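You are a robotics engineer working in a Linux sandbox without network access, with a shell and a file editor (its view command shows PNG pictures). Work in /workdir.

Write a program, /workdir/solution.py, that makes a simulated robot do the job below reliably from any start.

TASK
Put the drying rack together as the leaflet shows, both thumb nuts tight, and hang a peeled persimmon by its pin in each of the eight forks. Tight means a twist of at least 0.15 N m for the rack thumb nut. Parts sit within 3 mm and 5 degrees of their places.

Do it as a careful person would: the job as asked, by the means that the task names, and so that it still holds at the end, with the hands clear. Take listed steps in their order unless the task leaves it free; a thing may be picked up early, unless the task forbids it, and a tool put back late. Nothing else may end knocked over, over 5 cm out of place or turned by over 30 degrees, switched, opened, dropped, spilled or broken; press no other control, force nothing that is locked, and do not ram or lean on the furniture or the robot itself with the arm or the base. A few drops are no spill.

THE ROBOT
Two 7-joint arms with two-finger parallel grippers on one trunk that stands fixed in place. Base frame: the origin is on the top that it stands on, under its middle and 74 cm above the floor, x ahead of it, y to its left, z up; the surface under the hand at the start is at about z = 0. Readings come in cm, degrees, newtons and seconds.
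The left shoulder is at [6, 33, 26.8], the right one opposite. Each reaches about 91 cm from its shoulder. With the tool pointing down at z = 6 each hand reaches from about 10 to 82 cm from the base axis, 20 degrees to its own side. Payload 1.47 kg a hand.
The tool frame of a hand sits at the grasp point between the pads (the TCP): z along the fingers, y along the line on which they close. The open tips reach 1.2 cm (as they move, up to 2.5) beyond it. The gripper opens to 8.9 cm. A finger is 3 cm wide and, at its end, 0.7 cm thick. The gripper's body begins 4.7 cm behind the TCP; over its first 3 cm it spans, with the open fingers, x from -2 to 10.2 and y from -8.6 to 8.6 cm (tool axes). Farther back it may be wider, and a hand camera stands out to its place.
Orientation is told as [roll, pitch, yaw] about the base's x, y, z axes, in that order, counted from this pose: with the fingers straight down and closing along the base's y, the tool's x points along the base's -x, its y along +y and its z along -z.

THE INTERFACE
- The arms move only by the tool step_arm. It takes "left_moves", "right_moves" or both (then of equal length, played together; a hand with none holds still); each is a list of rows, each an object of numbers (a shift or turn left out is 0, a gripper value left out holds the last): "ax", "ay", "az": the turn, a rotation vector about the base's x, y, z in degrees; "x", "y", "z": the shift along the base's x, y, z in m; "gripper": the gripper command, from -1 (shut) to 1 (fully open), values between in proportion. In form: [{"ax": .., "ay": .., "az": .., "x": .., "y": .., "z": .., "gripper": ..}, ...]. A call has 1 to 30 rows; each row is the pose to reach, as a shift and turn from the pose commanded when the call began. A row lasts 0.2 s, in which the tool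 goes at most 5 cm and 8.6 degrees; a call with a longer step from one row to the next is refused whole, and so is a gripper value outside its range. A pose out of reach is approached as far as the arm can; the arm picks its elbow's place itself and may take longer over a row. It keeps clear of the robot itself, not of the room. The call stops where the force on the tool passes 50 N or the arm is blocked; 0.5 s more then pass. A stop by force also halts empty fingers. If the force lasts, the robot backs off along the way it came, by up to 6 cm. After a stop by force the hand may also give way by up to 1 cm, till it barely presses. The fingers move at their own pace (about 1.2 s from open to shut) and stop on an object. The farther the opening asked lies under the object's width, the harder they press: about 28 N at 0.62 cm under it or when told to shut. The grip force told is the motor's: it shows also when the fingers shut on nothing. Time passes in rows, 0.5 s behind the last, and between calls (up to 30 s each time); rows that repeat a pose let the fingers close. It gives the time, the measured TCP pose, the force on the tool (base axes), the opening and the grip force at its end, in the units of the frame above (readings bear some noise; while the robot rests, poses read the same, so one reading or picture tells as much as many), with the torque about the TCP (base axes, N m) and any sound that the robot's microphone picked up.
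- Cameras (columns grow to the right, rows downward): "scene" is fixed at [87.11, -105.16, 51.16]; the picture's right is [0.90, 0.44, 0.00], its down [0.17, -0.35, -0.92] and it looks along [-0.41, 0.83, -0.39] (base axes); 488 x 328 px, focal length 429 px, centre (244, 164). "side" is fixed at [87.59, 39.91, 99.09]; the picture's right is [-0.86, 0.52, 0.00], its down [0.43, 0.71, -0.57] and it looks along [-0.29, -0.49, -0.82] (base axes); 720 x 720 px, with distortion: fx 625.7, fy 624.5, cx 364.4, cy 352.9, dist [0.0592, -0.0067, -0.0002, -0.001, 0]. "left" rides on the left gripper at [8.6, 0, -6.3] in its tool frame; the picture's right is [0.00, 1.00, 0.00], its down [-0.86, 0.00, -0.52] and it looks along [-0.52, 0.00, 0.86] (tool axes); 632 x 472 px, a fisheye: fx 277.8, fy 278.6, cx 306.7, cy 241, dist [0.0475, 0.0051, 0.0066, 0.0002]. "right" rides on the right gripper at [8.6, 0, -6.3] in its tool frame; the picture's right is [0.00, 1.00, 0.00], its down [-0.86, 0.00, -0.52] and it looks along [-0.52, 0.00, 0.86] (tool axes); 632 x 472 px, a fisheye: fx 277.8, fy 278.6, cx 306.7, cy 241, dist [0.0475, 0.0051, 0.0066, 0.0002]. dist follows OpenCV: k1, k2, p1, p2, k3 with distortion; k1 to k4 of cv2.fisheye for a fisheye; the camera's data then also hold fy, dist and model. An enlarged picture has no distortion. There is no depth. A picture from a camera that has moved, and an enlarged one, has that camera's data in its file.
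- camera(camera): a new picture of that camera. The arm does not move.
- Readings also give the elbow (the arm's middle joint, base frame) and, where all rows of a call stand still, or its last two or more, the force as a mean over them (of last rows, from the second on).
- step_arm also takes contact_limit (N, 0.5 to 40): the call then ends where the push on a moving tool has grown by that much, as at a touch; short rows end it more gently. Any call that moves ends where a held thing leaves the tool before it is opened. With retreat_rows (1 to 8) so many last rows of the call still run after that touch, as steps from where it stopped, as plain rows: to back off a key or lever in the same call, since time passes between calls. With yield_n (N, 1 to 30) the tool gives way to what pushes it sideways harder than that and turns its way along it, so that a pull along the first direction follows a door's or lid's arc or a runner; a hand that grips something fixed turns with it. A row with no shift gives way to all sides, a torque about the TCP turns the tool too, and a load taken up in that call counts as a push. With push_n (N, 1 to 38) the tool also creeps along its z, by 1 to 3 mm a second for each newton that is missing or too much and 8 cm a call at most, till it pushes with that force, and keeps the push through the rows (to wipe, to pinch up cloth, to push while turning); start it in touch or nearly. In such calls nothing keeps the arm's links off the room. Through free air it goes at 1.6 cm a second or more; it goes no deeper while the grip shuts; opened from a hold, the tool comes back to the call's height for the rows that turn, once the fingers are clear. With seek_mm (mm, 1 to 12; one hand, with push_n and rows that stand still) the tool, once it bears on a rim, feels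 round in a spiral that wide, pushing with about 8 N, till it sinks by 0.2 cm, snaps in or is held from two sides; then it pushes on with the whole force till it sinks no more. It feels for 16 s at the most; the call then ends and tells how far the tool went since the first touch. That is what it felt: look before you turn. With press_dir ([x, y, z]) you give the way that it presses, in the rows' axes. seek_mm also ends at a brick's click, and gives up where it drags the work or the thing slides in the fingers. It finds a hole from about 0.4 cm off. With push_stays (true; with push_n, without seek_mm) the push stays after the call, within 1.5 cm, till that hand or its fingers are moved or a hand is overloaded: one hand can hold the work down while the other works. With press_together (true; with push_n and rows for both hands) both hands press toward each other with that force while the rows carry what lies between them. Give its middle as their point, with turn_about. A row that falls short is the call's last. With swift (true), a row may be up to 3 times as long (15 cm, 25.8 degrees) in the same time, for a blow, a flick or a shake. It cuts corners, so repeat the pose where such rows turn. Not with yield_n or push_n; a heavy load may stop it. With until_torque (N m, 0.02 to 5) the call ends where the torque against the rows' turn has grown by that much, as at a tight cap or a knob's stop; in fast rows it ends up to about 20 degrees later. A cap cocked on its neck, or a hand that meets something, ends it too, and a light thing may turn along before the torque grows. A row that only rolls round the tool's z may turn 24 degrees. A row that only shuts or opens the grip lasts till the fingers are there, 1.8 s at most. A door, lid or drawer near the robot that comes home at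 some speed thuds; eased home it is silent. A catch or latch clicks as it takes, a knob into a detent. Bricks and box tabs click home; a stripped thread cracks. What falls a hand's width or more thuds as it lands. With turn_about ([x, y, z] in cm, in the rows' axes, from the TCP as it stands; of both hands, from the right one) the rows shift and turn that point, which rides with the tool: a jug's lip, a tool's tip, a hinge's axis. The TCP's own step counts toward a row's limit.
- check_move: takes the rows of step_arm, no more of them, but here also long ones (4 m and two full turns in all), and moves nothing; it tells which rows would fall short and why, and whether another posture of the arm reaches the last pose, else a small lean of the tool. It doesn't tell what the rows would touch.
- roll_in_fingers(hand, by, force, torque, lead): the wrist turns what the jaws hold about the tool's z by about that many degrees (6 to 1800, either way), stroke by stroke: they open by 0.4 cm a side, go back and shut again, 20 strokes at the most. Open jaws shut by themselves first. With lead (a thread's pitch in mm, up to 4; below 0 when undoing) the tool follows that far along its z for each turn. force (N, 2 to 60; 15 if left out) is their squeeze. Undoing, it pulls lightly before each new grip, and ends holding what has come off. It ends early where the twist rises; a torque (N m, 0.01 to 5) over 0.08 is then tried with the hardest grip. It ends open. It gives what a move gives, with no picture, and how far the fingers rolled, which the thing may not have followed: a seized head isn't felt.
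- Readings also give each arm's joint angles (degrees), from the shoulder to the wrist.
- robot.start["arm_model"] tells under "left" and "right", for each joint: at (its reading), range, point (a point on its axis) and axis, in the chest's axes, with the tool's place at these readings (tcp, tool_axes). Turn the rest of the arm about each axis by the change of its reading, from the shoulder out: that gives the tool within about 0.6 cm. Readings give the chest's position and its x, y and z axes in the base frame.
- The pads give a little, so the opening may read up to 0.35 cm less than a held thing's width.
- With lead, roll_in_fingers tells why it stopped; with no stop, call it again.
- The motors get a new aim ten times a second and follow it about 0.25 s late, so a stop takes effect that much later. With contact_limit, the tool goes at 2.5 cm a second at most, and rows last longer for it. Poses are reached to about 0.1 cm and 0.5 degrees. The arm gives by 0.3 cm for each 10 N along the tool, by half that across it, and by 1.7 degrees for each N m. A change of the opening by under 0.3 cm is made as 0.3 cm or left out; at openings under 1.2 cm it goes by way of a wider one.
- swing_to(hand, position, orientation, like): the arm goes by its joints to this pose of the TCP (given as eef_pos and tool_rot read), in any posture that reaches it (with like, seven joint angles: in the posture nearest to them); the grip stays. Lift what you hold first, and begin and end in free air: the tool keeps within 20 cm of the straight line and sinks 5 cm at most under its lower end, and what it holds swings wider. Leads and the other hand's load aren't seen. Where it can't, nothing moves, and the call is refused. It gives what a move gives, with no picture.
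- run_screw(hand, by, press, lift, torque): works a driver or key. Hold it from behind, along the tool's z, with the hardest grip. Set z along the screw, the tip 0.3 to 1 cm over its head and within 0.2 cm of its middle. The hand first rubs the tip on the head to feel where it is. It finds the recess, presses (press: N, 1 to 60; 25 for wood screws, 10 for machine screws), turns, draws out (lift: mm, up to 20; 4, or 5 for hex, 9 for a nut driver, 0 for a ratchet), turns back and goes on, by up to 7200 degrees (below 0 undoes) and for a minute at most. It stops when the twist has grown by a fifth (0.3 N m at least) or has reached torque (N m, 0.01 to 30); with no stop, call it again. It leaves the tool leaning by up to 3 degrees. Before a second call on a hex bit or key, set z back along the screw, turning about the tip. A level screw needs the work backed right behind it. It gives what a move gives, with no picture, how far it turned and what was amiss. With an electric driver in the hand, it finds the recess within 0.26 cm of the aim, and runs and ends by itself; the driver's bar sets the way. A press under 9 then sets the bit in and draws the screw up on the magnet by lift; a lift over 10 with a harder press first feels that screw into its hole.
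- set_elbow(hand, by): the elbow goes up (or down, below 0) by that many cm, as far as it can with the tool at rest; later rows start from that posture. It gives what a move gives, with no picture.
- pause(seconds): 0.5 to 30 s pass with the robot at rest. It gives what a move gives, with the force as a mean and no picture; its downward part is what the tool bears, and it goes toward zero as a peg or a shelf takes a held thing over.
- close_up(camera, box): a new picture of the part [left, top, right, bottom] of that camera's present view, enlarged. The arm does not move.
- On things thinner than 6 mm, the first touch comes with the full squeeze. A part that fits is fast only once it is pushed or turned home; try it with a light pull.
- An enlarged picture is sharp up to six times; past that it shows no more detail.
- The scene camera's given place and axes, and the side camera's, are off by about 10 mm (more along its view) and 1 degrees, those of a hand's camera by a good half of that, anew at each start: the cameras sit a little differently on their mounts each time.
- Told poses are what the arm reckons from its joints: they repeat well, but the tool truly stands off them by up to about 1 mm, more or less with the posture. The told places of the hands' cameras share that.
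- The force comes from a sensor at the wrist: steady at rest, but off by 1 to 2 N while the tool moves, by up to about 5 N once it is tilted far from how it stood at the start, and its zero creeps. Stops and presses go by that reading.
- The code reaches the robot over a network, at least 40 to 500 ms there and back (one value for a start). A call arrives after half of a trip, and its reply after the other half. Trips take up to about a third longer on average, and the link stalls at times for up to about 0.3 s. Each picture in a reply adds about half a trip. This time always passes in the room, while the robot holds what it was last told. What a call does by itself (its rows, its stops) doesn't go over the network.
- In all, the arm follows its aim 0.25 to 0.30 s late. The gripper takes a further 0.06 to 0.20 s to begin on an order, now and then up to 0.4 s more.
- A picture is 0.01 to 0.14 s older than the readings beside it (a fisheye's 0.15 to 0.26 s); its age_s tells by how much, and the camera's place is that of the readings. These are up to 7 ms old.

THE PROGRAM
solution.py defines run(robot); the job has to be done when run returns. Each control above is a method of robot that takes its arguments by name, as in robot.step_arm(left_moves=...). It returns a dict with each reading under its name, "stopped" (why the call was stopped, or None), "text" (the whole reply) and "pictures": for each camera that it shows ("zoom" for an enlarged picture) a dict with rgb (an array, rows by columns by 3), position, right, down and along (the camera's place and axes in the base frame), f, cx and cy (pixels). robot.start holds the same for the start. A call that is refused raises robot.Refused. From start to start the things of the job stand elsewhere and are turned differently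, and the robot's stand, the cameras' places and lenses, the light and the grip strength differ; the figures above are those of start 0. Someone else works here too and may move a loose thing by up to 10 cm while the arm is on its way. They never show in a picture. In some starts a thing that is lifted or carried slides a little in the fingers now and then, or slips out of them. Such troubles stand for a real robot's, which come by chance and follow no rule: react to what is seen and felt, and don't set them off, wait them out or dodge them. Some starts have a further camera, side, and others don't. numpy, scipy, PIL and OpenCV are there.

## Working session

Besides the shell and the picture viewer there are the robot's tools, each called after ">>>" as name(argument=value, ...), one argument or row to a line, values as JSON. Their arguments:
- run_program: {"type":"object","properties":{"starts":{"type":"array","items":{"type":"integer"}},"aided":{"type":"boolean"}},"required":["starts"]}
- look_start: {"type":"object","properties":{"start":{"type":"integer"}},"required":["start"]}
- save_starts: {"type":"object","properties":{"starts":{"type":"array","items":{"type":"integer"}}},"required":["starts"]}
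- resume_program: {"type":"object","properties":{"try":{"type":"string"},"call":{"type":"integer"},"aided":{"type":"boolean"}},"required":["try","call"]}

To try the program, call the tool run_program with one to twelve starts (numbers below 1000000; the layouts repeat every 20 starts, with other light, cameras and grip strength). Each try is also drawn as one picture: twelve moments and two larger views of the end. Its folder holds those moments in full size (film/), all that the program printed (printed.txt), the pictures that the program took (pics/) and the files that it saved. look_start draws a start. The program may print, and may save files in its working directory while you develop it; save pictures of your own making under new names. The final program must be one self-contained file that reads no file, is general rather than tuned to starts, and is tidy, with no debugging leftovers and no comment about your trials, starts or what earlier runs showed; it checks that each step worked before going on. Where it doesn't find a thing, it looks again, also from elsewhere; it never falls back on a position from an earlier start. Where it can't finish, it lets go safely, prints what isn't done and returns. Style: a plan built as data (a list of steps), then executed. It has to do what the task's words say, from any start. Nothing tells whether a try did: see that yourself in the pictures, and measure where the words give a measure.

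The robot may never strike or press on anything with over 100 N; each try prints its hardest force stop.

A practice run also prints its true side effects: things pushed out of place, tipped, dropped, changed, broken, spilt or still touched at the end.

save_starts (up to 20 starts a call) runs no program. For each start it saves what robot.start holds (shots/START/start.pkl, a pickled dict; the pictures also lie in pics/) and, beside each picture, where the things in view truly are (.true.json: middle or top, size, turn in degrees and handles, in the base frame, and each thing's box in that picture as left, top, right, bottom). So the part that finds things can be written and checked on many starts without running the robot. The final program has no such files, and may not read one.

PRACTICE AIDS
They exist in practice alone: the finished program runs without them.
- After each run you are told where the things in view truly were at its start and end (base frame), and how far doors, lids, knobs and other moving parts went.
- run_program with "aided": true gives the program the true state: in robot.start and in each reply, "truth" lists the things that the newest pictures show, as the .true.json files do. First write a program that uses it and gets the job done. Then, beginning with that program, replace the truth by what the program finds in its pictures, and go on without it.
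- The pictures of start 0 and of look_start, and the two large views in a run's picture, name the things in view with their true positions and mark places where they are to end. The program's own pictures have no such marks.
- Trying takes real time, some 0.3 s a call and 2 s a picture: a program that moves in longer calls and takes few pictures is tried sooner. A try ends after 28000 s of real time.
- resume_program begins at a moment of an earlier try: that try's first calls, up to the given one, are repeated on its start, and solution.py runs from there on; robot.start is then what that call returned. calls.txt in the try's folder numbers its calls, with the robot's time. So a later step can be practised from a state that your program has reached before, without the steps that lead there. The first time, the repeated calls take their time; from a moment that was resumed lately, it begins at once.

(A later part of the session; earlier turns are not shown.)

View /tmp/v/all_side.jpg

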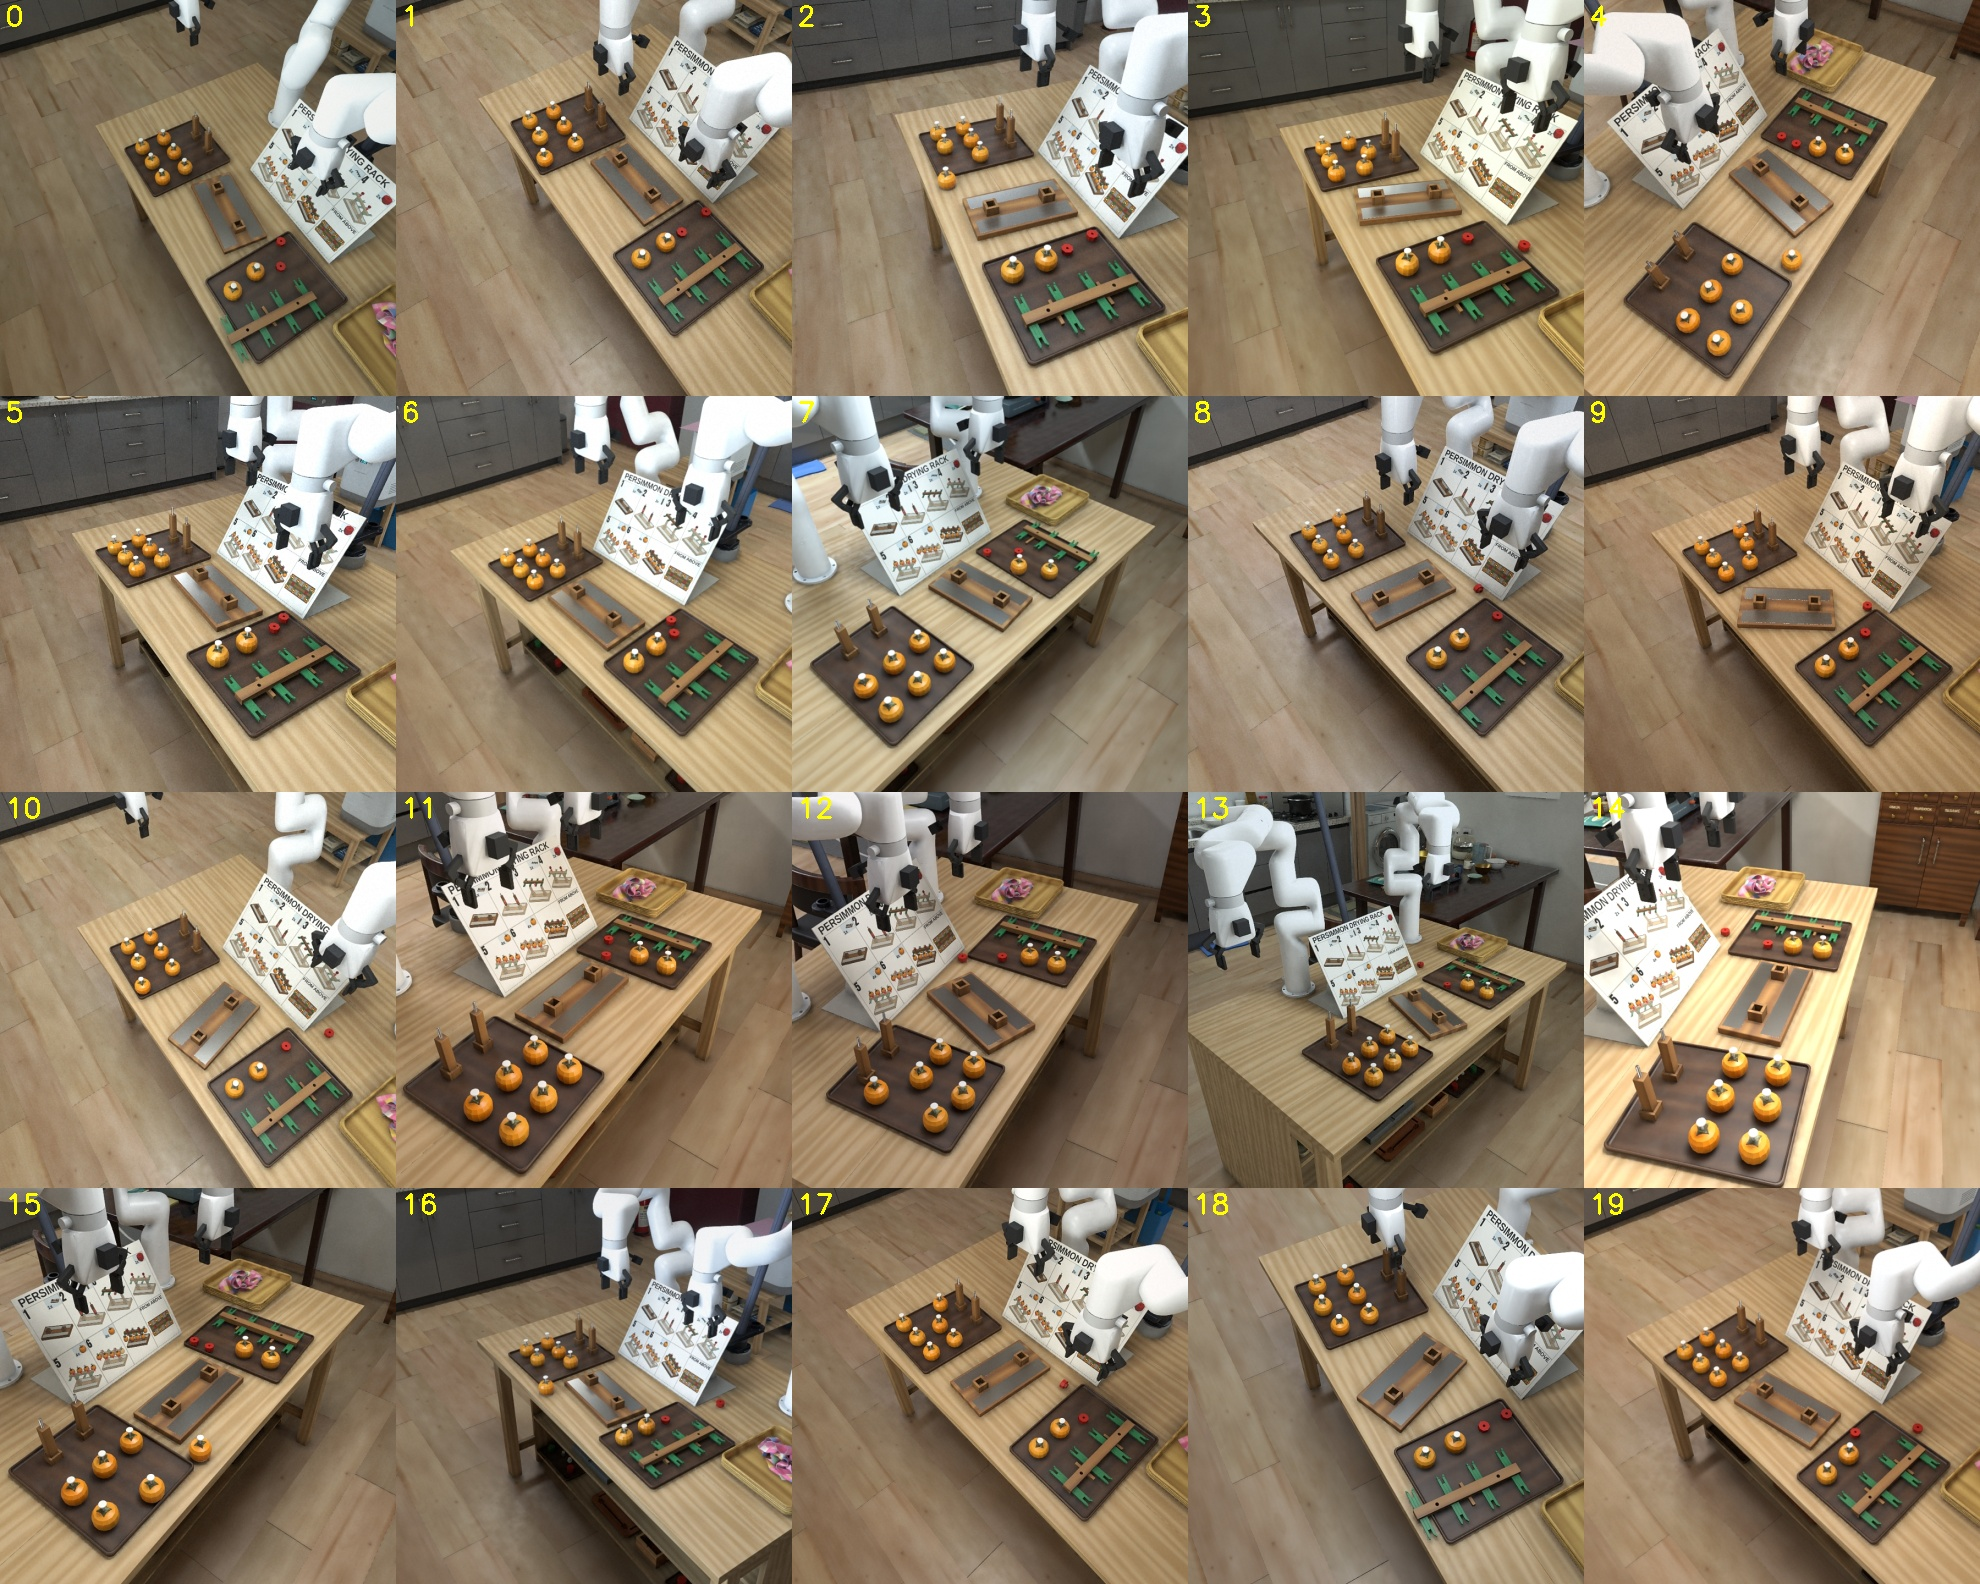

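View /tmp/v/all_left.jpg

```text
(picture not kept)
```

```bash
cd /workdir && cat > solution.py <<'E'
import numpy as np, pickle
def run(robot):
    print(robot.start.keys())
    print([a for a in dir(robot) if not a.startswith('_')])
    r=robot.step_arm(left_moves=[{"y":0.04*i,"z":0.01*i} for i in range(1,9)], right_moves=[{"y":-0.03*i,"z":0.01*i} for i in range(1,9)])
    print(r['text']); print(r.keys(), r['pictures'].keys())
    r=robot.camera(camera='side'); print(r['text'], r['pictures'].keys())
    r=robot.camera(camera='scene')
    for box in ([380,40,680,340],):
        r=robot.close_up(camera='side',box=box)
        print(r['text'],{k:(v if k!='rgb' else v.shape) for k,v in r['pictures']['zoom'].items()})
E
```

```text
(no output)
```

>>> run_program(
  starts=[1],
  aided=true,
)

```text
start 1: the program ran to its end; ended at 3 s after 4 calls; force stops 0; side effects: none; picture: runs/002_start1/film.png
truly, at the start (base frame, cm): drying rack base middle [48.2, -6.8, 2.4], turned 90.0 degrees; rack post middle [43.0, -40.5, 7.1], turned 85.0 degrees; rack post middle [43.7, -31.6, 7.1], turned 85.0 degrees; fork rail middle [52.5, 27.0, 2.3], turned -180.0 degrees; peeled persimmon middle [63.6, -46.0, 3.8], turned 85.0 degrees; peeled persimmon middle [64.3, -37.8, 3.8], turned 122.0 degrees; peeled persimmon middle [67.4, -29.3, 3.8], turned -146.0 degrees; peeled persimmon middle [54.6, -45.2, 3.8], turned -164.0 degrees; peeled persimmon middle [55.3, -37.1, 3.8], turned -127.0 degrees; peeled persimmon middle [56.0, -28.9, 3.8], turned -90.0 degrees; peeled persimmon middle [63.0, 15.0, 3.8], turned -48.0 degrees; peeled persimmon middle [54.5, 15.0, 3.8], turned -11.0 degrees; rack thumb nut middle [48.5, 15.0, 1.5], turned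 86.0 degrees; rack thumb nut middle [38.4, 14.0, 1.5], turned 63.0 degrees; fork rail tray middle [52.5, 22.0, 0.8], turned 90.0 degrees; persimmon tray middle [54.3, -37.0, 1.3], turned 85.0 degrees
truly, at the end (base frame, cm): drying rack base middle [48.2, -6.8, 2.4], turned 90.0 degrees; rack post middle [43.0, -40.5, 7.1], turned 85.0 degrees; rack post middle [43.7, -31.6, 7.1], turned 85.0 degrees; fork rail middle [52.5, 27.0, 2.3], turned -180.0 degrees; peeled persimmon middle [63.6, -46.0, 3.8], turned 85.0 degrees; peeled persimmon middle [64.3, -37.8, 3.8], turned 122.0 degrees; peeled persimmon middle [67.4, -29.3, 3.8], turned -146.0 degrees; peeled persimmon middle [54.6, -45.2, 3.8], turned -164.0 degrees; peeled persimmon middle [55.3, -37.1, 3.8], turned -127.0 degrees; peeled persimmon middle [56.0, -28.9, 3.8], turned -90.0 degrees; peeled persimmon middle [63.0, 15.0, 3.8], turned -48.0 degrees; peeled persimmon middle [54.5, 15.0, 3.8], turned -11.0 degrees; rack thumb nut middle [48.5, 15.0, 1.5], turned 86.0 degrees; rack thumb nut middle [38.4, 14.0, 1.5], turned 63.0 degrees; patchwork cloth middle [32.0, 48.3, 2.4], its own corners [[31.7, 49.5, 0.6], [35.0, 59.9, 0.6], [29.1, 44.7, 3.1], [35.2, 43.0, 1.4]], 15% lying open; flat bamboo basket middle [34.5, 49.5, 1.8], turned 90.0 degrees
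dict_keys(['stopped', 'text', 'time_s', 'left_eef_pos', 'left_tool_rot', 'left_contact_force', 'left_ft_torque', 'left_opening', 'left_gripper_force', 'left_joint angles', 'left_elbow', 'right_eef_pos', 'right_tool_rot', 'right_contact_force', 'right_ft_torque', 'right_opening', 'right_gripper_force', 'right_joint angles', 'right_elbow', 'chest position', 'chest axes', 'truth', 'pictures', 'arm_model'])
['Refused', 'start']
time_s: 2.3
left_eef_pos: [45.02, 42.7, 32.6]
left_tool_rot: [-0.2, 0.0, 0.0]
left_contact_force: [0.2, 0.2, 0.2]
left_ft_torque: [-0.03, 0.03, 0.0]
left_opening: 8.88
left_gripper_force: 0.0
left_joint angles: [49.7, -26.8, -51.0, 115.4, -20.6, 82.7, -175.4]
left_elbow: [2.51, 43.5, 54.38]
right_eef_pos: [44.34, -49.0, 33.79]
right_tool_rot: [0.1, -0.1, 0.1]
right_contact_force: [0.1, 0.1, 0.2]
right_ft_torque: [-0.01, 0.01, 0.0]
right_opening: 8.88
right_gripper_force: 0.0
right_joint angles: [70.2, -48.6, -60.9, 108.7, -41.3, 97.5, -166.5]
right_elbow: [3.49, -53.59, 48.11]
left joints allow a turn about the tool's z of: [40.0, -360.0]
right joints allow a turn about the tool's z of: [360.0, -30.0]
chest position: [0.0, 0.0, 26.79]
chest axes: [[1.0, 0.0, 0.0], [0.0, 1.0, 0.0], [0.0, 0.0, 1.0]]
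dict_keys(['stopped', 'text', 'time_s', 'left_eef_pos', 'left_tool_rot', 'left_contact_force', 'left_ft_torque', 'left_opening', 'left_gripper_force', 'left_joint angles', 'left_elbow', 'right_eef_pos', 'right_tool_rot', 'right_contact_force', 'right_ft_torque', 'right_opening', 'right_gripper_force', 'right_joint angles', 'right_elbow', "left joints allow a turn about the tool's z of", "right joints allow a turn about the tool's z of", 'chest position', 'chest axes', 'truth', 'pictures']) dict_keys([])
taken dict_keys(['side'])
2.43 times; it has an f, cx and cy of its own {'position': array([92.52, 38.63, 94.7 ]), 'right': array([-0.8279,  0.5609,  0.    ]), 'down': array([ 0.4737,  0.6991, -0.5355]), 'along': array([-0.3004, -0.4433, -0.8445]), 'f': 1603.6, 'cx': -37.5, 'cy': 750.8, 'age_s': 0.038, 'rgb': (720, 720, 3)}
```

```bash
cd /workdir && find runs -type f | head -50; cat runs/002_start1/calls.txt
```

```text
runs/002_start1/film/01_0s.png
runs/002_start1/film/11_3s.png
runs/002_start1/film/07_3s.png
runs/002_start1/film/10_3s.png
runs/002_start1/film/06_3s.png
runs/002_start1/film/05_3s.png
runs/002_start1/film/02_0s.png
runs/002_start1/film/09_3s.png
runs/002_start1/film/00_0s.png
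runs/002_start1/film/03_3s.png
runs/002_start1/film/08_3s.png
runs/002_start1/film/04_3s.png
runs/002_start1/calls.txt
runs/002_start1/solution.py
runs/002_start1/printed.txt
runs/002_start1/pics/002_side.png
runs/002_start1/pics/004_zoom.png
runs/002_start1/pics/000_scene.png
runs/002_start1/pics/002_side.json
runs/002_start1/pics/000_left.json
runs/002_start1/pics/000_left.png
runs/002_start1/pics/000_scene.json
runs/002_start1/pics/003_scene.json
runs/002_start1/pics/003_scene.png
runs/002_start1/pics/000_right.png
runs/002_start1/pics/004_zoom.json
runs/002_start1/pics/000_side.json
runs/002_start1/pics/000_right.json
runs/002_start1/pics/000_side.png
runs/002_start1/film.png
1 2.3 s step_arm
2 2.5 s camera
3 2.7 s camera
4 2.9 s close_up
```

View /workdir/runs/002_start1/pics/004_zoom.png

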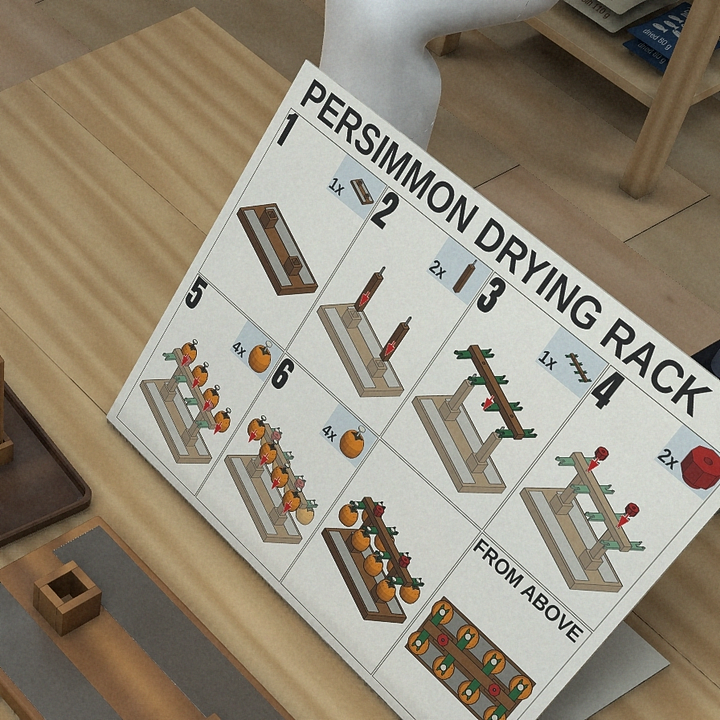

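View /workdir/runs/002_start1/film.png

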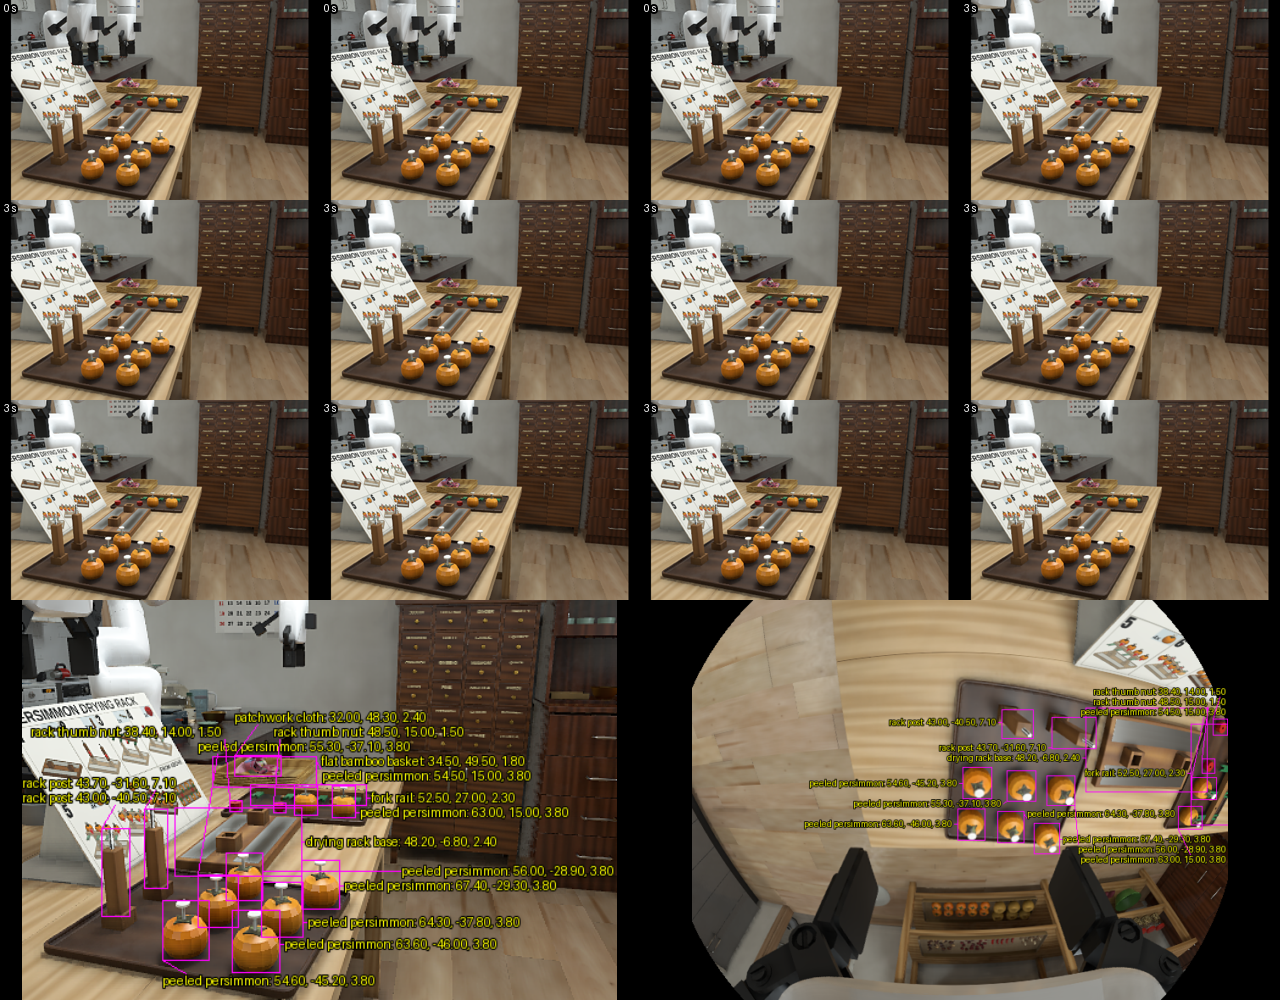

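```bash
cd /workdir && mkdir -p dev && cat > dev/base.py <<'E'
import numpy as np, cv2, math, pickle
from scipy.spatial.transform import Rotation as Rot
R0=np.diag([-1.,1.,-1.])
def RR(yaw=0,pitch=0,roll=0): return Rot.from_euler('xyz',[roll,pitch,yaw],degrees=True).as_matrix()@R0
class D:
    def __init__(s,robot):
        s.robot=robot; s.r=robot.start; s.n=0; s.log=[]
    def call(s,name,**kw):
        r=getattr(s.robot,name)(**kw); s.n+=1
        if 'left_eef_pos' in r: s.r=r
        if r.get('stopped'): print(s.n,'STOPPED',r['stopped'])
        return r
    def pos(s,h): return np.array(s.r[h+'_eef_pos'],float)
    def rot(s,h):
        a=s.r[h+'_tool_rot']; return RR(a[2],a[1],a[0])
    def show(s,h,tag=''):
        r=s.r
        print(s.n,tag,'t',r['time_s'],h,r[h+'_eef_pos'],r[h+'_tool_rot'],'F',r[h+'_contact_force'],'T',r[h+'_ft_torque'],'o',r[h+'_opening'],'g',r[h+'_gripper_force'],'q',r[h+'_joint angles'])
        extra=[l for l in r['text'].split('\n') if not l.startswith(('left','right','chest','time_s'))]
        if extra: print('     ',extra)
    def go(s,h,p=None,R=None,grip=None,step=4.,astep=8.,turn=None,hold=0,**kw):
        p0=s.pos(h); Rc=s.rot(h)
        d=np.zeros(3) if p is None else np.array(p,float)-p0
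        w=np.zeros(3) if R is None else Rot.from_matrix(R@Rc.T).as_rotvec(degrees=True)
        if turn is not None: w=np.array([0,0,turn],float)
        n=max(1,math.ceil(np.linalg.norm(d)/step),math.ceil(np.linalg.norm(w)/astep))
        done=0
        while done<n:
            m=min(30-hold,n-done)
            rows=[]
            for i in list(range(1,m+1))+[m]*hold:
                f=i/n
                row=dict(x=d[0]*f/100,y=d[1]*f/100,z=d[2]*f/100,ax=w[0]*f,ay=w[1]*f,az=w[2]*f)
                if grip is not None: row['gripper']=grip
                rows.append({k:float(v) for k,v in row.items()})
            r=s.call('step_arm',**{h+'_moves':rows},**kw)
            done+=m
            if r.get('stopped'): break
        return r
    def by(s,h,d,**kw): return s.go(h,s.pos(h)+np.array(d,float),**kw)
    def grip(s,h,w):
        g=float(np.clip(w/8.9*2-1,-1,1))
        return s.call('step_arm',**{h+'_moves':[{'gripper':g}]})
    def cam(s,c):
        r=s.call('camera',camera=c); s.truth=r.get('truth'); s.log.append((s.n,c,r)); return r['pictures'][c]
    def zoom(s,c,box):
        r=s.call('close_up',camera=c,box=[int(b) for b in box]); s.log.append((s.n,c,r)); return r['pictures']['zoom']
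    def zoom_at(s,c,pic,P,half):
        u=project(pic,np.array(P,float)); return s.zoom(c,[u[0]-half,u[1]-half,u[0]+half,u[1]+half])
def project(pic,P):
    P=np.asarray(P,float); q=P-np.asarray(pic['position'])
    x=q@np.asarray(pic['right']); y=q@np.asarray(pic['down']); z=q@np.asarray(pic['along'])
    f=pic['f']; fy=pic.get('fy',f); m=pic.get('model')
    if m=='fisheye':
        k=pic['dist']; r=np.hypot(x,y)+1e-12; t=np.arctan2(r,z); t2=t*t
        td=t*(1+t2*(k[0]+t2*(k[1]+t2*(k[2]+t2*k[3])))); a=x/r*td; b=y/r*td
    else:
        a=x/z; b=y/z
        if m=='radial':
            k1,k2,p1,p2,k3=pic['dist']; r2=a*a+b*b; g=1+r2*(k1+r2*(k2+r2*k3))
            a,b=a*g+2*p1*a*b+p2*(r2+2*a*a), b*g+p1*(r2+2*b*b)+2*p2*a*b
    return np.stack([pic['cx']+f*a,pic['cy']+fy*b],-1)
E
cat > dev/e1.py <<'E'
def run(robot):
    d=D(robot)
    print(robot.start['truth'] if 'truth' in robot.start else None)
    d.go('right',[45,-45,35]); d.show('right')
    d.go('left',[50,0,35]); d.show('left')
    d.go('left',turn=-180); d.show('left')
    d.go('left',[50,-5,30],RR(180,20)); d.show('left')
    p=d.cam('left')
    d.zoom('left',[100,100,520,420])
    d.zoom('left',[130,150,330,350])
    d.zoom('left',[300,150,500,350])
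    d.go('left',[50,-5,30],RR(180)); d.go('left',turn=180); d.show('left')
    d.go('left',[52,27,14]); d.show('left')
    p=d.cam('left')
    d.zoom_at('left',p,[48,27,3],110)
    d.zoom_at('left',p,[44,22,3],50)
    d.go('left',[52,15,12]); d.show('left')
    p=d.cam('left')
    d.zoom_at('left',p,[48.5,15,2],45)
    d.zoom_at('left',p,[54.5,15,5],70)
    d.go('left',[48,0,14]); d.show('left')
    p=d.cam('left')
    d.zoom_at('left',p,[48,0,4],60)
    d.go('left',[48,20,30])
    d.go('right',[44,-36,20]); d.show('right')
    p=d.cam('right')
    d.zoom_at('right',p,[43.7,-31.6,9],90)
    for c in ('side','scene'):
        p=d.cam(c)
        d.zoom_at(c,p,[43.7,-34,7],45)
        d.zoom_at(c,p,[52,27,2],70)
        d.zoom_at(c,p,[48.5,15,2],25)
        d.zoom_at(c,p,[63,-46,4],30)
E
cat dev/base.py dev/e1.py > solution.py
```

```text
(no output)
```

>>> run_program(
  starts=[1],
  aided=true,
)

```text
start 1: the program ran to its end; ended at 29 s after 35 calls; force stops 0; side effects: none; picture: runs/003_start1/film.png
truly, at the start (base frame, cm): drying rack base middle [48.2, -6.8, 2.4], turned 90.0 degrees; rack post middle [43.0, -40.5, 7.1], turned 85.0 degrees; rack post middle [43.7, -31.6, 7.1], turned 85.0 degrees; fork rail middle [52.5, 27.0, 2.3], turned -180.0 degrees; peeled persimmon middle [63.6, -46.0, 3.8], turned 85.0 degrees; peeled persimmon middle [64.3, -37.8, 3.8], turned 122.0 degrees; peeled persimmon middle [67.4, -29.3, 3.8], turned -146.0 degrees; peeled persimmon middle [54.6, -45.2, 3.8], turned -164.0 degrees; peeled persimmon middle [55.3, -37.1, 3.8], turned -127.0 degrees; peeled persimmon middle [56.0, -28.9, 3.8], turned -90.0 degrees; peeled persimmon middle [63.0, 15.0, 3.8], turned -48.0 degrees; peeled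 persimmon middle [54.5, 15.0, 3.8], turned -11.0 degrees; rack thumb nut middle [48.5, 15.0, 1.5], turned 86.0 degrees; rack thumb nut middle [38.4, 14.0, 1.5], turned 63.0 degrees; fork rail tray middle [52.5, 22.0, 0.8], turned 90.0 degrees; persimmon tray middle [54.3, -37.0, 1.3], turned 85.0 degrees
truly, at the end (base frame, cm): drying rack base middle [48.2, -6.8, 2.4], turned 90.0 degrees; rack post middle [43.0, -40.5, 7.1], turned 85.0 degrees; rack post middle [43.7, -31.6, 7.1], turned 85.0 degrees; fork rail middle [52.5, 27.0, 2.3], turned -180.0 degrees; peeled persimmon middle [63.6, -46.0, 3.8], turned 85.0 degrees; peeled persimmon middle [64.3, -37.8, 3.8], turned 122.0 degrees; peeled persimmon middle [67.4, -29.3, 3.8], turned -146.0 degrees; peeled persimmon middle [54.6, -45.2, 3.8], turned -164.0 degrees; peeled persimmon middle [55.3, -37.1, 3.8], turned -127.0 degrees; peeled persimmon middle [56.0, -28.9, 3.8], turned -90.0 degrees; peeled persimmon middle [63.0, 15.0, 3.8], turned -48.0 degrees; peeled persimmon middle [54.5, 15.0, 3.8], turned -11.0 degrees; rack thumb nut middle [48.5, 15.0, 1.5], turned 86.0 degrees; rack thumb nut middle [38.4, 14.0, 1.5], turned 63.0 degrees; persimmon tray middle [54.3, -37.0, 1.3], turned 85.0 degrees; fork rail tray middle [52.5, 22.0, 0.8], turned 90.0 degrees
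{'name': 'peeled persimmon', 'centre': [55.3, -37.1, 3.8], 'size': [5.3, 5.3, 6.5], 'yaw': -127.0, 'tilt': 0, 'foot_top_z': [0.5, 7.0]}, {'name': 'peeled persimmon', 'centre': [56.0, -28.9, 3.8], 'size': [5.3, 5.3, 6.5], 'yaw': -90.0, 'tilt': 0, 'foot_top_z': [0.5, 7.0]}, {'name': 'peeled persimmon', 'centre': [63.0, 15.0, 3.8], 'size': [5.3, 5.3, 6.5], 'yaw': -48.0, 'tilt': 0, 'foot_top_z': [0.5, 7.0]}, {'name': 'peeled persimmon', 'centre': [54.5, 15.0, 3.8], 'size': [5.3, 5.3, 6.5], 'yaw': -11.0, 'tilt': 0, 'foot_top_z': [0.5, 7.0]}, {'name': 'rack thumb nut', 'centre': [48.5, 15.0, 1.5], 'size': [2.8, 2.8, 1.9], 'yaw': 86.0, 'tilt': 0, 'foot_top_z': [0.5, 2.4]}, {'name': 'rack thumb nut', 'centre': [38.4, 14.0, 1.5], 'size': [2.8, 2.8, 1.9], 'yaw': 63.0, 'tilt': 0, 'foot_top_z': [0.5, 2.4]}, {'name': 'fork rail tray', 'centre': [52.5, 22.0, 0.8], 'size': [26.0, 32.0, 1.5], 'yaw': 90.0, 'tilt': 0, 'foot_top_z': [0.0, 1.5]}, {'name': 'persimmon tray', 'centre': [54.3, -37.0, 1.3], 'size': [26.0, 32.0, 2.5], 'yaw': 85.0, 'tilt': 0, 'foot_top_z': [0.0, 2.5]}]
1  t 1.9 right [44.92, -45.06, 35.03] [0.1, -0.1, 0.1] F [-0.2, 0.4, 0.2] T [-0.06, -0.03, -0.01] o 8.88 g 0.0 q [72.7, -46.1, -59.0, 108.2, -38.5, 97.6, -162.7]
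2  t 3.4 left [49.97, -0.0, 35.03] [0.1, 0.1, 0.0] F [0.6, -0.1, 0.2] T [0.02, 0.09, 0.0] o 8.88 g 0.0 q [31.2, 15.5, 7.1, 77.3, -1.9, 87.4, -141.9]
3  t 6.4 left [50.12, 0.19, 34.89] [-0.2, -0.2, -70.1] F [0.4, 0.0, 0.3] T [-0.01, 0.06, 0.0] o 8.88 g 0.1 q [-3.1, 76.2, 128.6, 71.7, -86.9, 130.4, -175.4]
4  t 7.3 left [50.05, 0.09, 34.88] [-0.2, 0.0, -70.1] F [0.4, 0.1, 0.2] T [-0.01, 0.06, 0.0] o 8.88 g 0.0 q [-2.9, 76.0, 128.4, 71.5, -86.9, 130.4, -175.4]
10  t 14.6 left [50.01, 0.06, 34.92] [-0.3, 0.0, 110.1] F [0.2, 0.2, 0.0] T [-0.03, 0.02, 0.0] o 8.88 g 0.0 q [-5.0, 73.2, 124.4, 72.0, -82.7, 127.2, 4.7]
11  t 17.1 left [52.02, 26.97, 13.9] [-0.3, 0.0, 109.9] F [0.2, 0.2, 0.0] T [-0.02, 0.01, 0.0] o 8.88 g 0.0 q [-59.7, 98.7, 112.4, 119.1, -87.1, 113.7, -12.0]
15  t 19.3 left [52.04, 15.05, 12.05] [-0.3, -0.1, 109.9] F [0.2, 0.0, 0.4] T [-0.01, 0.03, 0.01] o 8.88 g 0.1 q [-43.3, 96.7, 108.6, 113.7, -89.0, 109.8, -0.7]
19  t 21.6 left [47.95, -0.05, 14.03] [-0.3, -0.1, 110.0] F [0.3, 0.2, 0.2] T [-0.04, 0.05, 0.01] o 8.88 g 0.0 q [-20.6, 91.3, 108.1, 103.3, -87.3, 108.2, 12.8]
23  t 25.9 right [43.96, -36.03, 19.96] [-0.1, 0.0, 0.1] F [-0.2, -0.2, -0.1] T [0.03, -0.03, 0.01] o 8.88 g 0.0 q [74.8, -47.4, -66.3, 134.2, -44.4, 75.0, -148.1]
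```

```bash
cd /workdir && ls runs/003_start1/pics/*.png | xargs -n1 basename | tr '\n' ' '; cat > dev/mont.py <<'E'
import sys,cv2,numpy as np,os
def mont(files,out,cols=3,w=None):
    ims=[]
    for f in files:
        im=cv2.imread(f) if isinstance(f,str) else f
        if w: im=cv2.resize(im,(w,int(im.shape[0]*w/im.shape[1])),interpolation=cv2.INTER_AREA)
        im=np.ascontiguousarray(im)
        if isinstance(f,str): cv2.putText(im,os.path.basename(f)[:-4],(4,16),0,0.55,(0,255,255),1)
        ims.append(im)
    H=max(i.shape[0] for i in ims);W=max(i.shape[1] for i in ims)
    ims=[cv2.copyMakeBorder(i,0,H-i.shape[0],0,W-i.shape[1],0) for i in ims]
    while len(ims)%cols: ims.append(np.zeros_like(ims[0]))
    cv2.imwrite(out,np.vstack([np.hstack(ims[i:i+cols]) for i in range(0,len(ims),cols)]),[cv2.IMWRITE_JPEG_QUALITY,92])
if __name__=='__main__':
    mont(sys.argv[4:],sys.argv[1],int(sys.argv[2]),int(sys.argv[3]) or None)
E
cd runs/003_start1/pics; python3 /workdir/dev/mont.py /tmp/v/m.jpg 3 0 012* 013* 014* 016* 017* 018* 020* 021* 025* 2>/dev/null || (python3 /workdir/dev/mont.py /tmp/v/m.jpg 3 0 $(ls 012*png 013*png 014*png 016*png 017*png 018*png 020*png 021*png 025*png)); python3 /workdir/dev/mont.py /tmp/v/m2.jpg 4 480 $(ls 027*png 028*png 029*png 030*png 032*png 033*png 034*png 035*png)
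```

```text
000_left.png 000_right.png 000_scene.png 000_side.png 006_left.png 007_zoom.png 008_zoom.png 009_zoom.png 014_left.png 015_zoom.png 016_zoom.png 018_left.png 019_zoom.png 021_zoom.png 023_left.png 024_zoom.png 028_right.png 029_zoom.png 030_side.png 031_zoom.png 032_zoom.png 033_zoom.png 034_zoom.png 035_scene.png 036_zoom.png 037_zoom.png 038_zoom.png 039_zoom.png ls: cannot access '012*png': No such file or directory
ls: cannot access '013*png': No such file or directory
ls: cannot access '017*png': No such file or directory
ls: cannot access '020*png': No such file or directory
ls: cannot access '025*png': No such file or directory
ls: cannot access '027*png': No such file or directory
```

View /tmp/v/m.jpg

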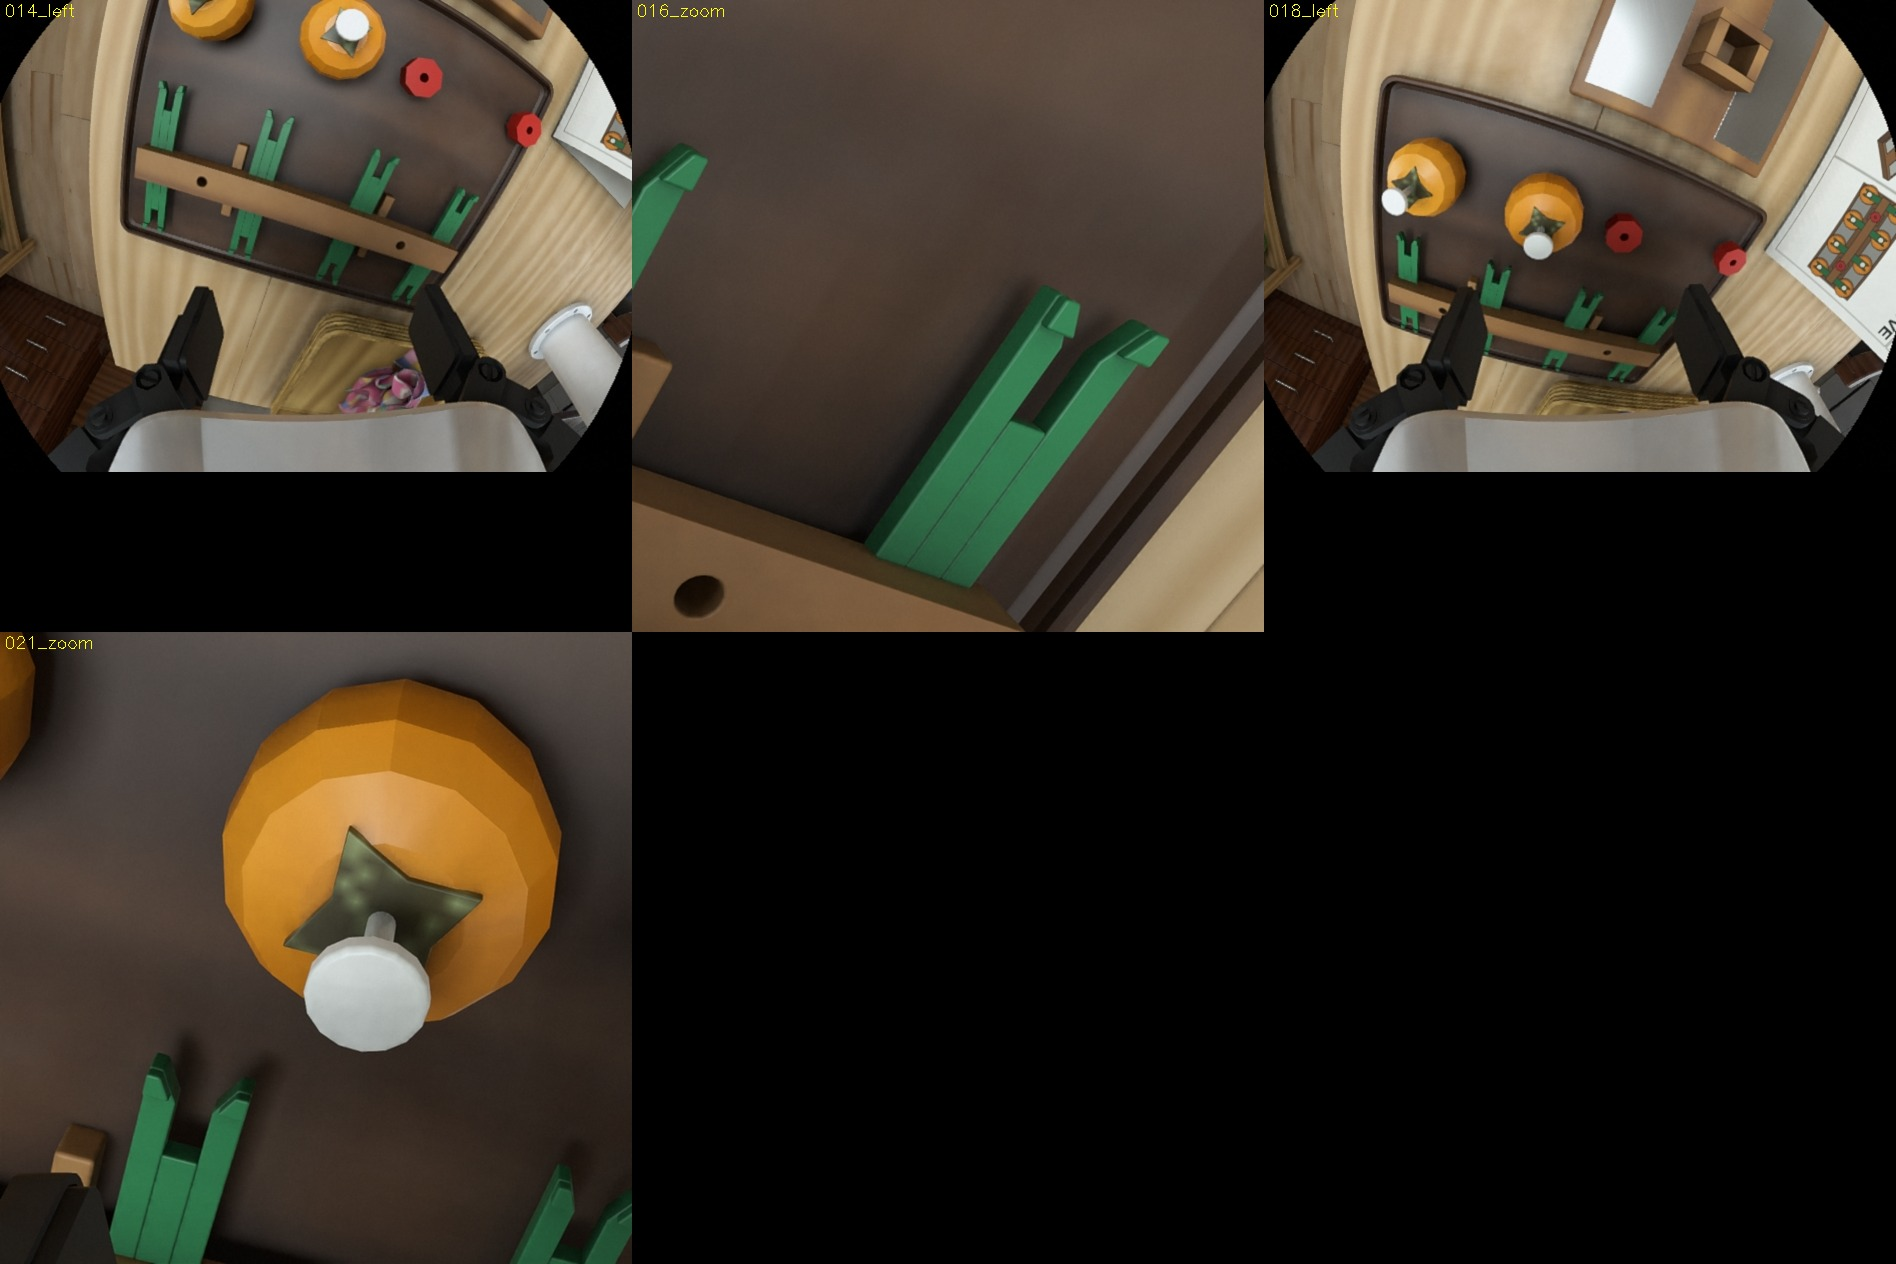

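View /tmp/v/m2.jpg

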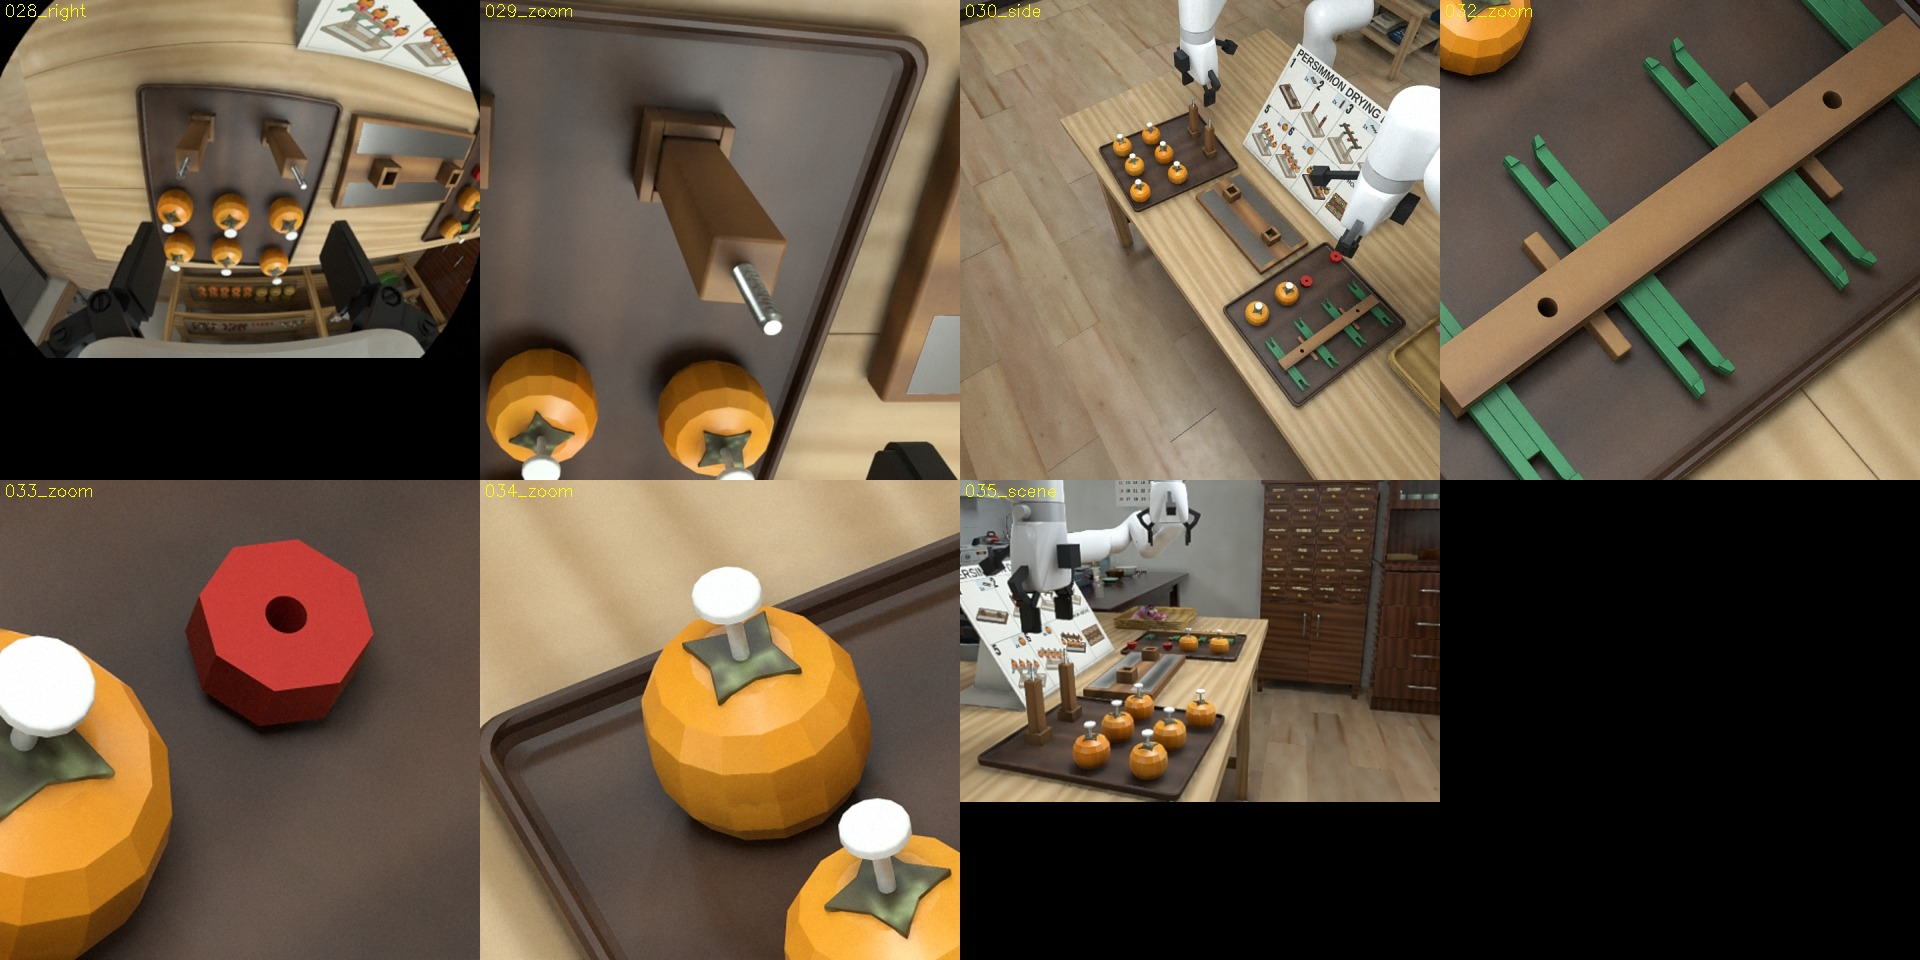

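```bash
cd /workdir/runs/003_start1/pics; python3 /workdir/dev/mont.py /tmp/v/m.jpg 3 600 007_zoom.png 008_zoom.png 009_zoom.png 019_zoom.png 024_zoom.png 031_zoom.png 036_zoom.png 037_zoom.png 038_zoom.png; cat 007_zoom.json; echo; cat 016_zoom.json; echo; cat 014_left.json; cat ../calls.txt | tr '\n' ';'
```

```text
{"position": [47.1, 8.2, 41.18], "right": [0.9408, 0.3392, -0.0031], "down": [0.2918, -0.8047, 0.5171], "along": [0.1728, -0.4873, -0.8559], "f": 300.4, "cx": 308.7, "cy": 280.9, "age_s": 0.254}
{"position": [54.91, 18.89, 20.34], "right": [-0.9403, -0.3403, -0.0054], "down": [-0.294, 0.8043, 0.5164], "along": [-0.1715, 0.4872, -0.8563], "f": 1334.5, "cx": -400.2, "cy": 577.3, "age_s": 0.236}
{"position": [54.9, 18.89, 20.22], "right": [-0.9403, -0.3403, -0.0051], "down": [-0.2939, 0.8043, 0.5164], "along": [-0.1717, 0.4872, -0.8562], "f": 277.8, "cx": 306.7, "cy": 241.0, "fy": 278.6, "dist": [0.0475, 0.0051, 0.0066, 0.0002], "model": "fisheye", "age_s": 0.238}1 1.9 s step_arm;2 3.4 s step_arm;3 6.4 s step_arm;4 7.3 s step_arm;5 7.5 s camera;6 7.7 s close_up;7 8.0 s close_up;8 8.2 s close_up;9 9.2 s step_arm;10 14.6 s step_arm;11 17.1 s step_arm;12 17.2 s camera;13 17.5 s close_up;14 17.7 s close_up;15 19.3 s step_arm;16 19.5 s camera;17 19.7 s close_up;18 20.0 s close_up;19 21.6 s step_arm;20 21.7 s camera;21 22.0 s close_up;22 24.2 s step_arm;23 25.9 s step_arm;24 26.1 s camera;25 26.3 s close_up;26 26.6 s camera;27 26.8 s close_up;28 27.1 s close_up;29 27.3 s close_up;30 27.6 s close_up;31 27.8 s camera;32 28.1 s close_up;33 28.3 s close_up;34 28.5 s close_up;35 28.8 s close_up;
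```

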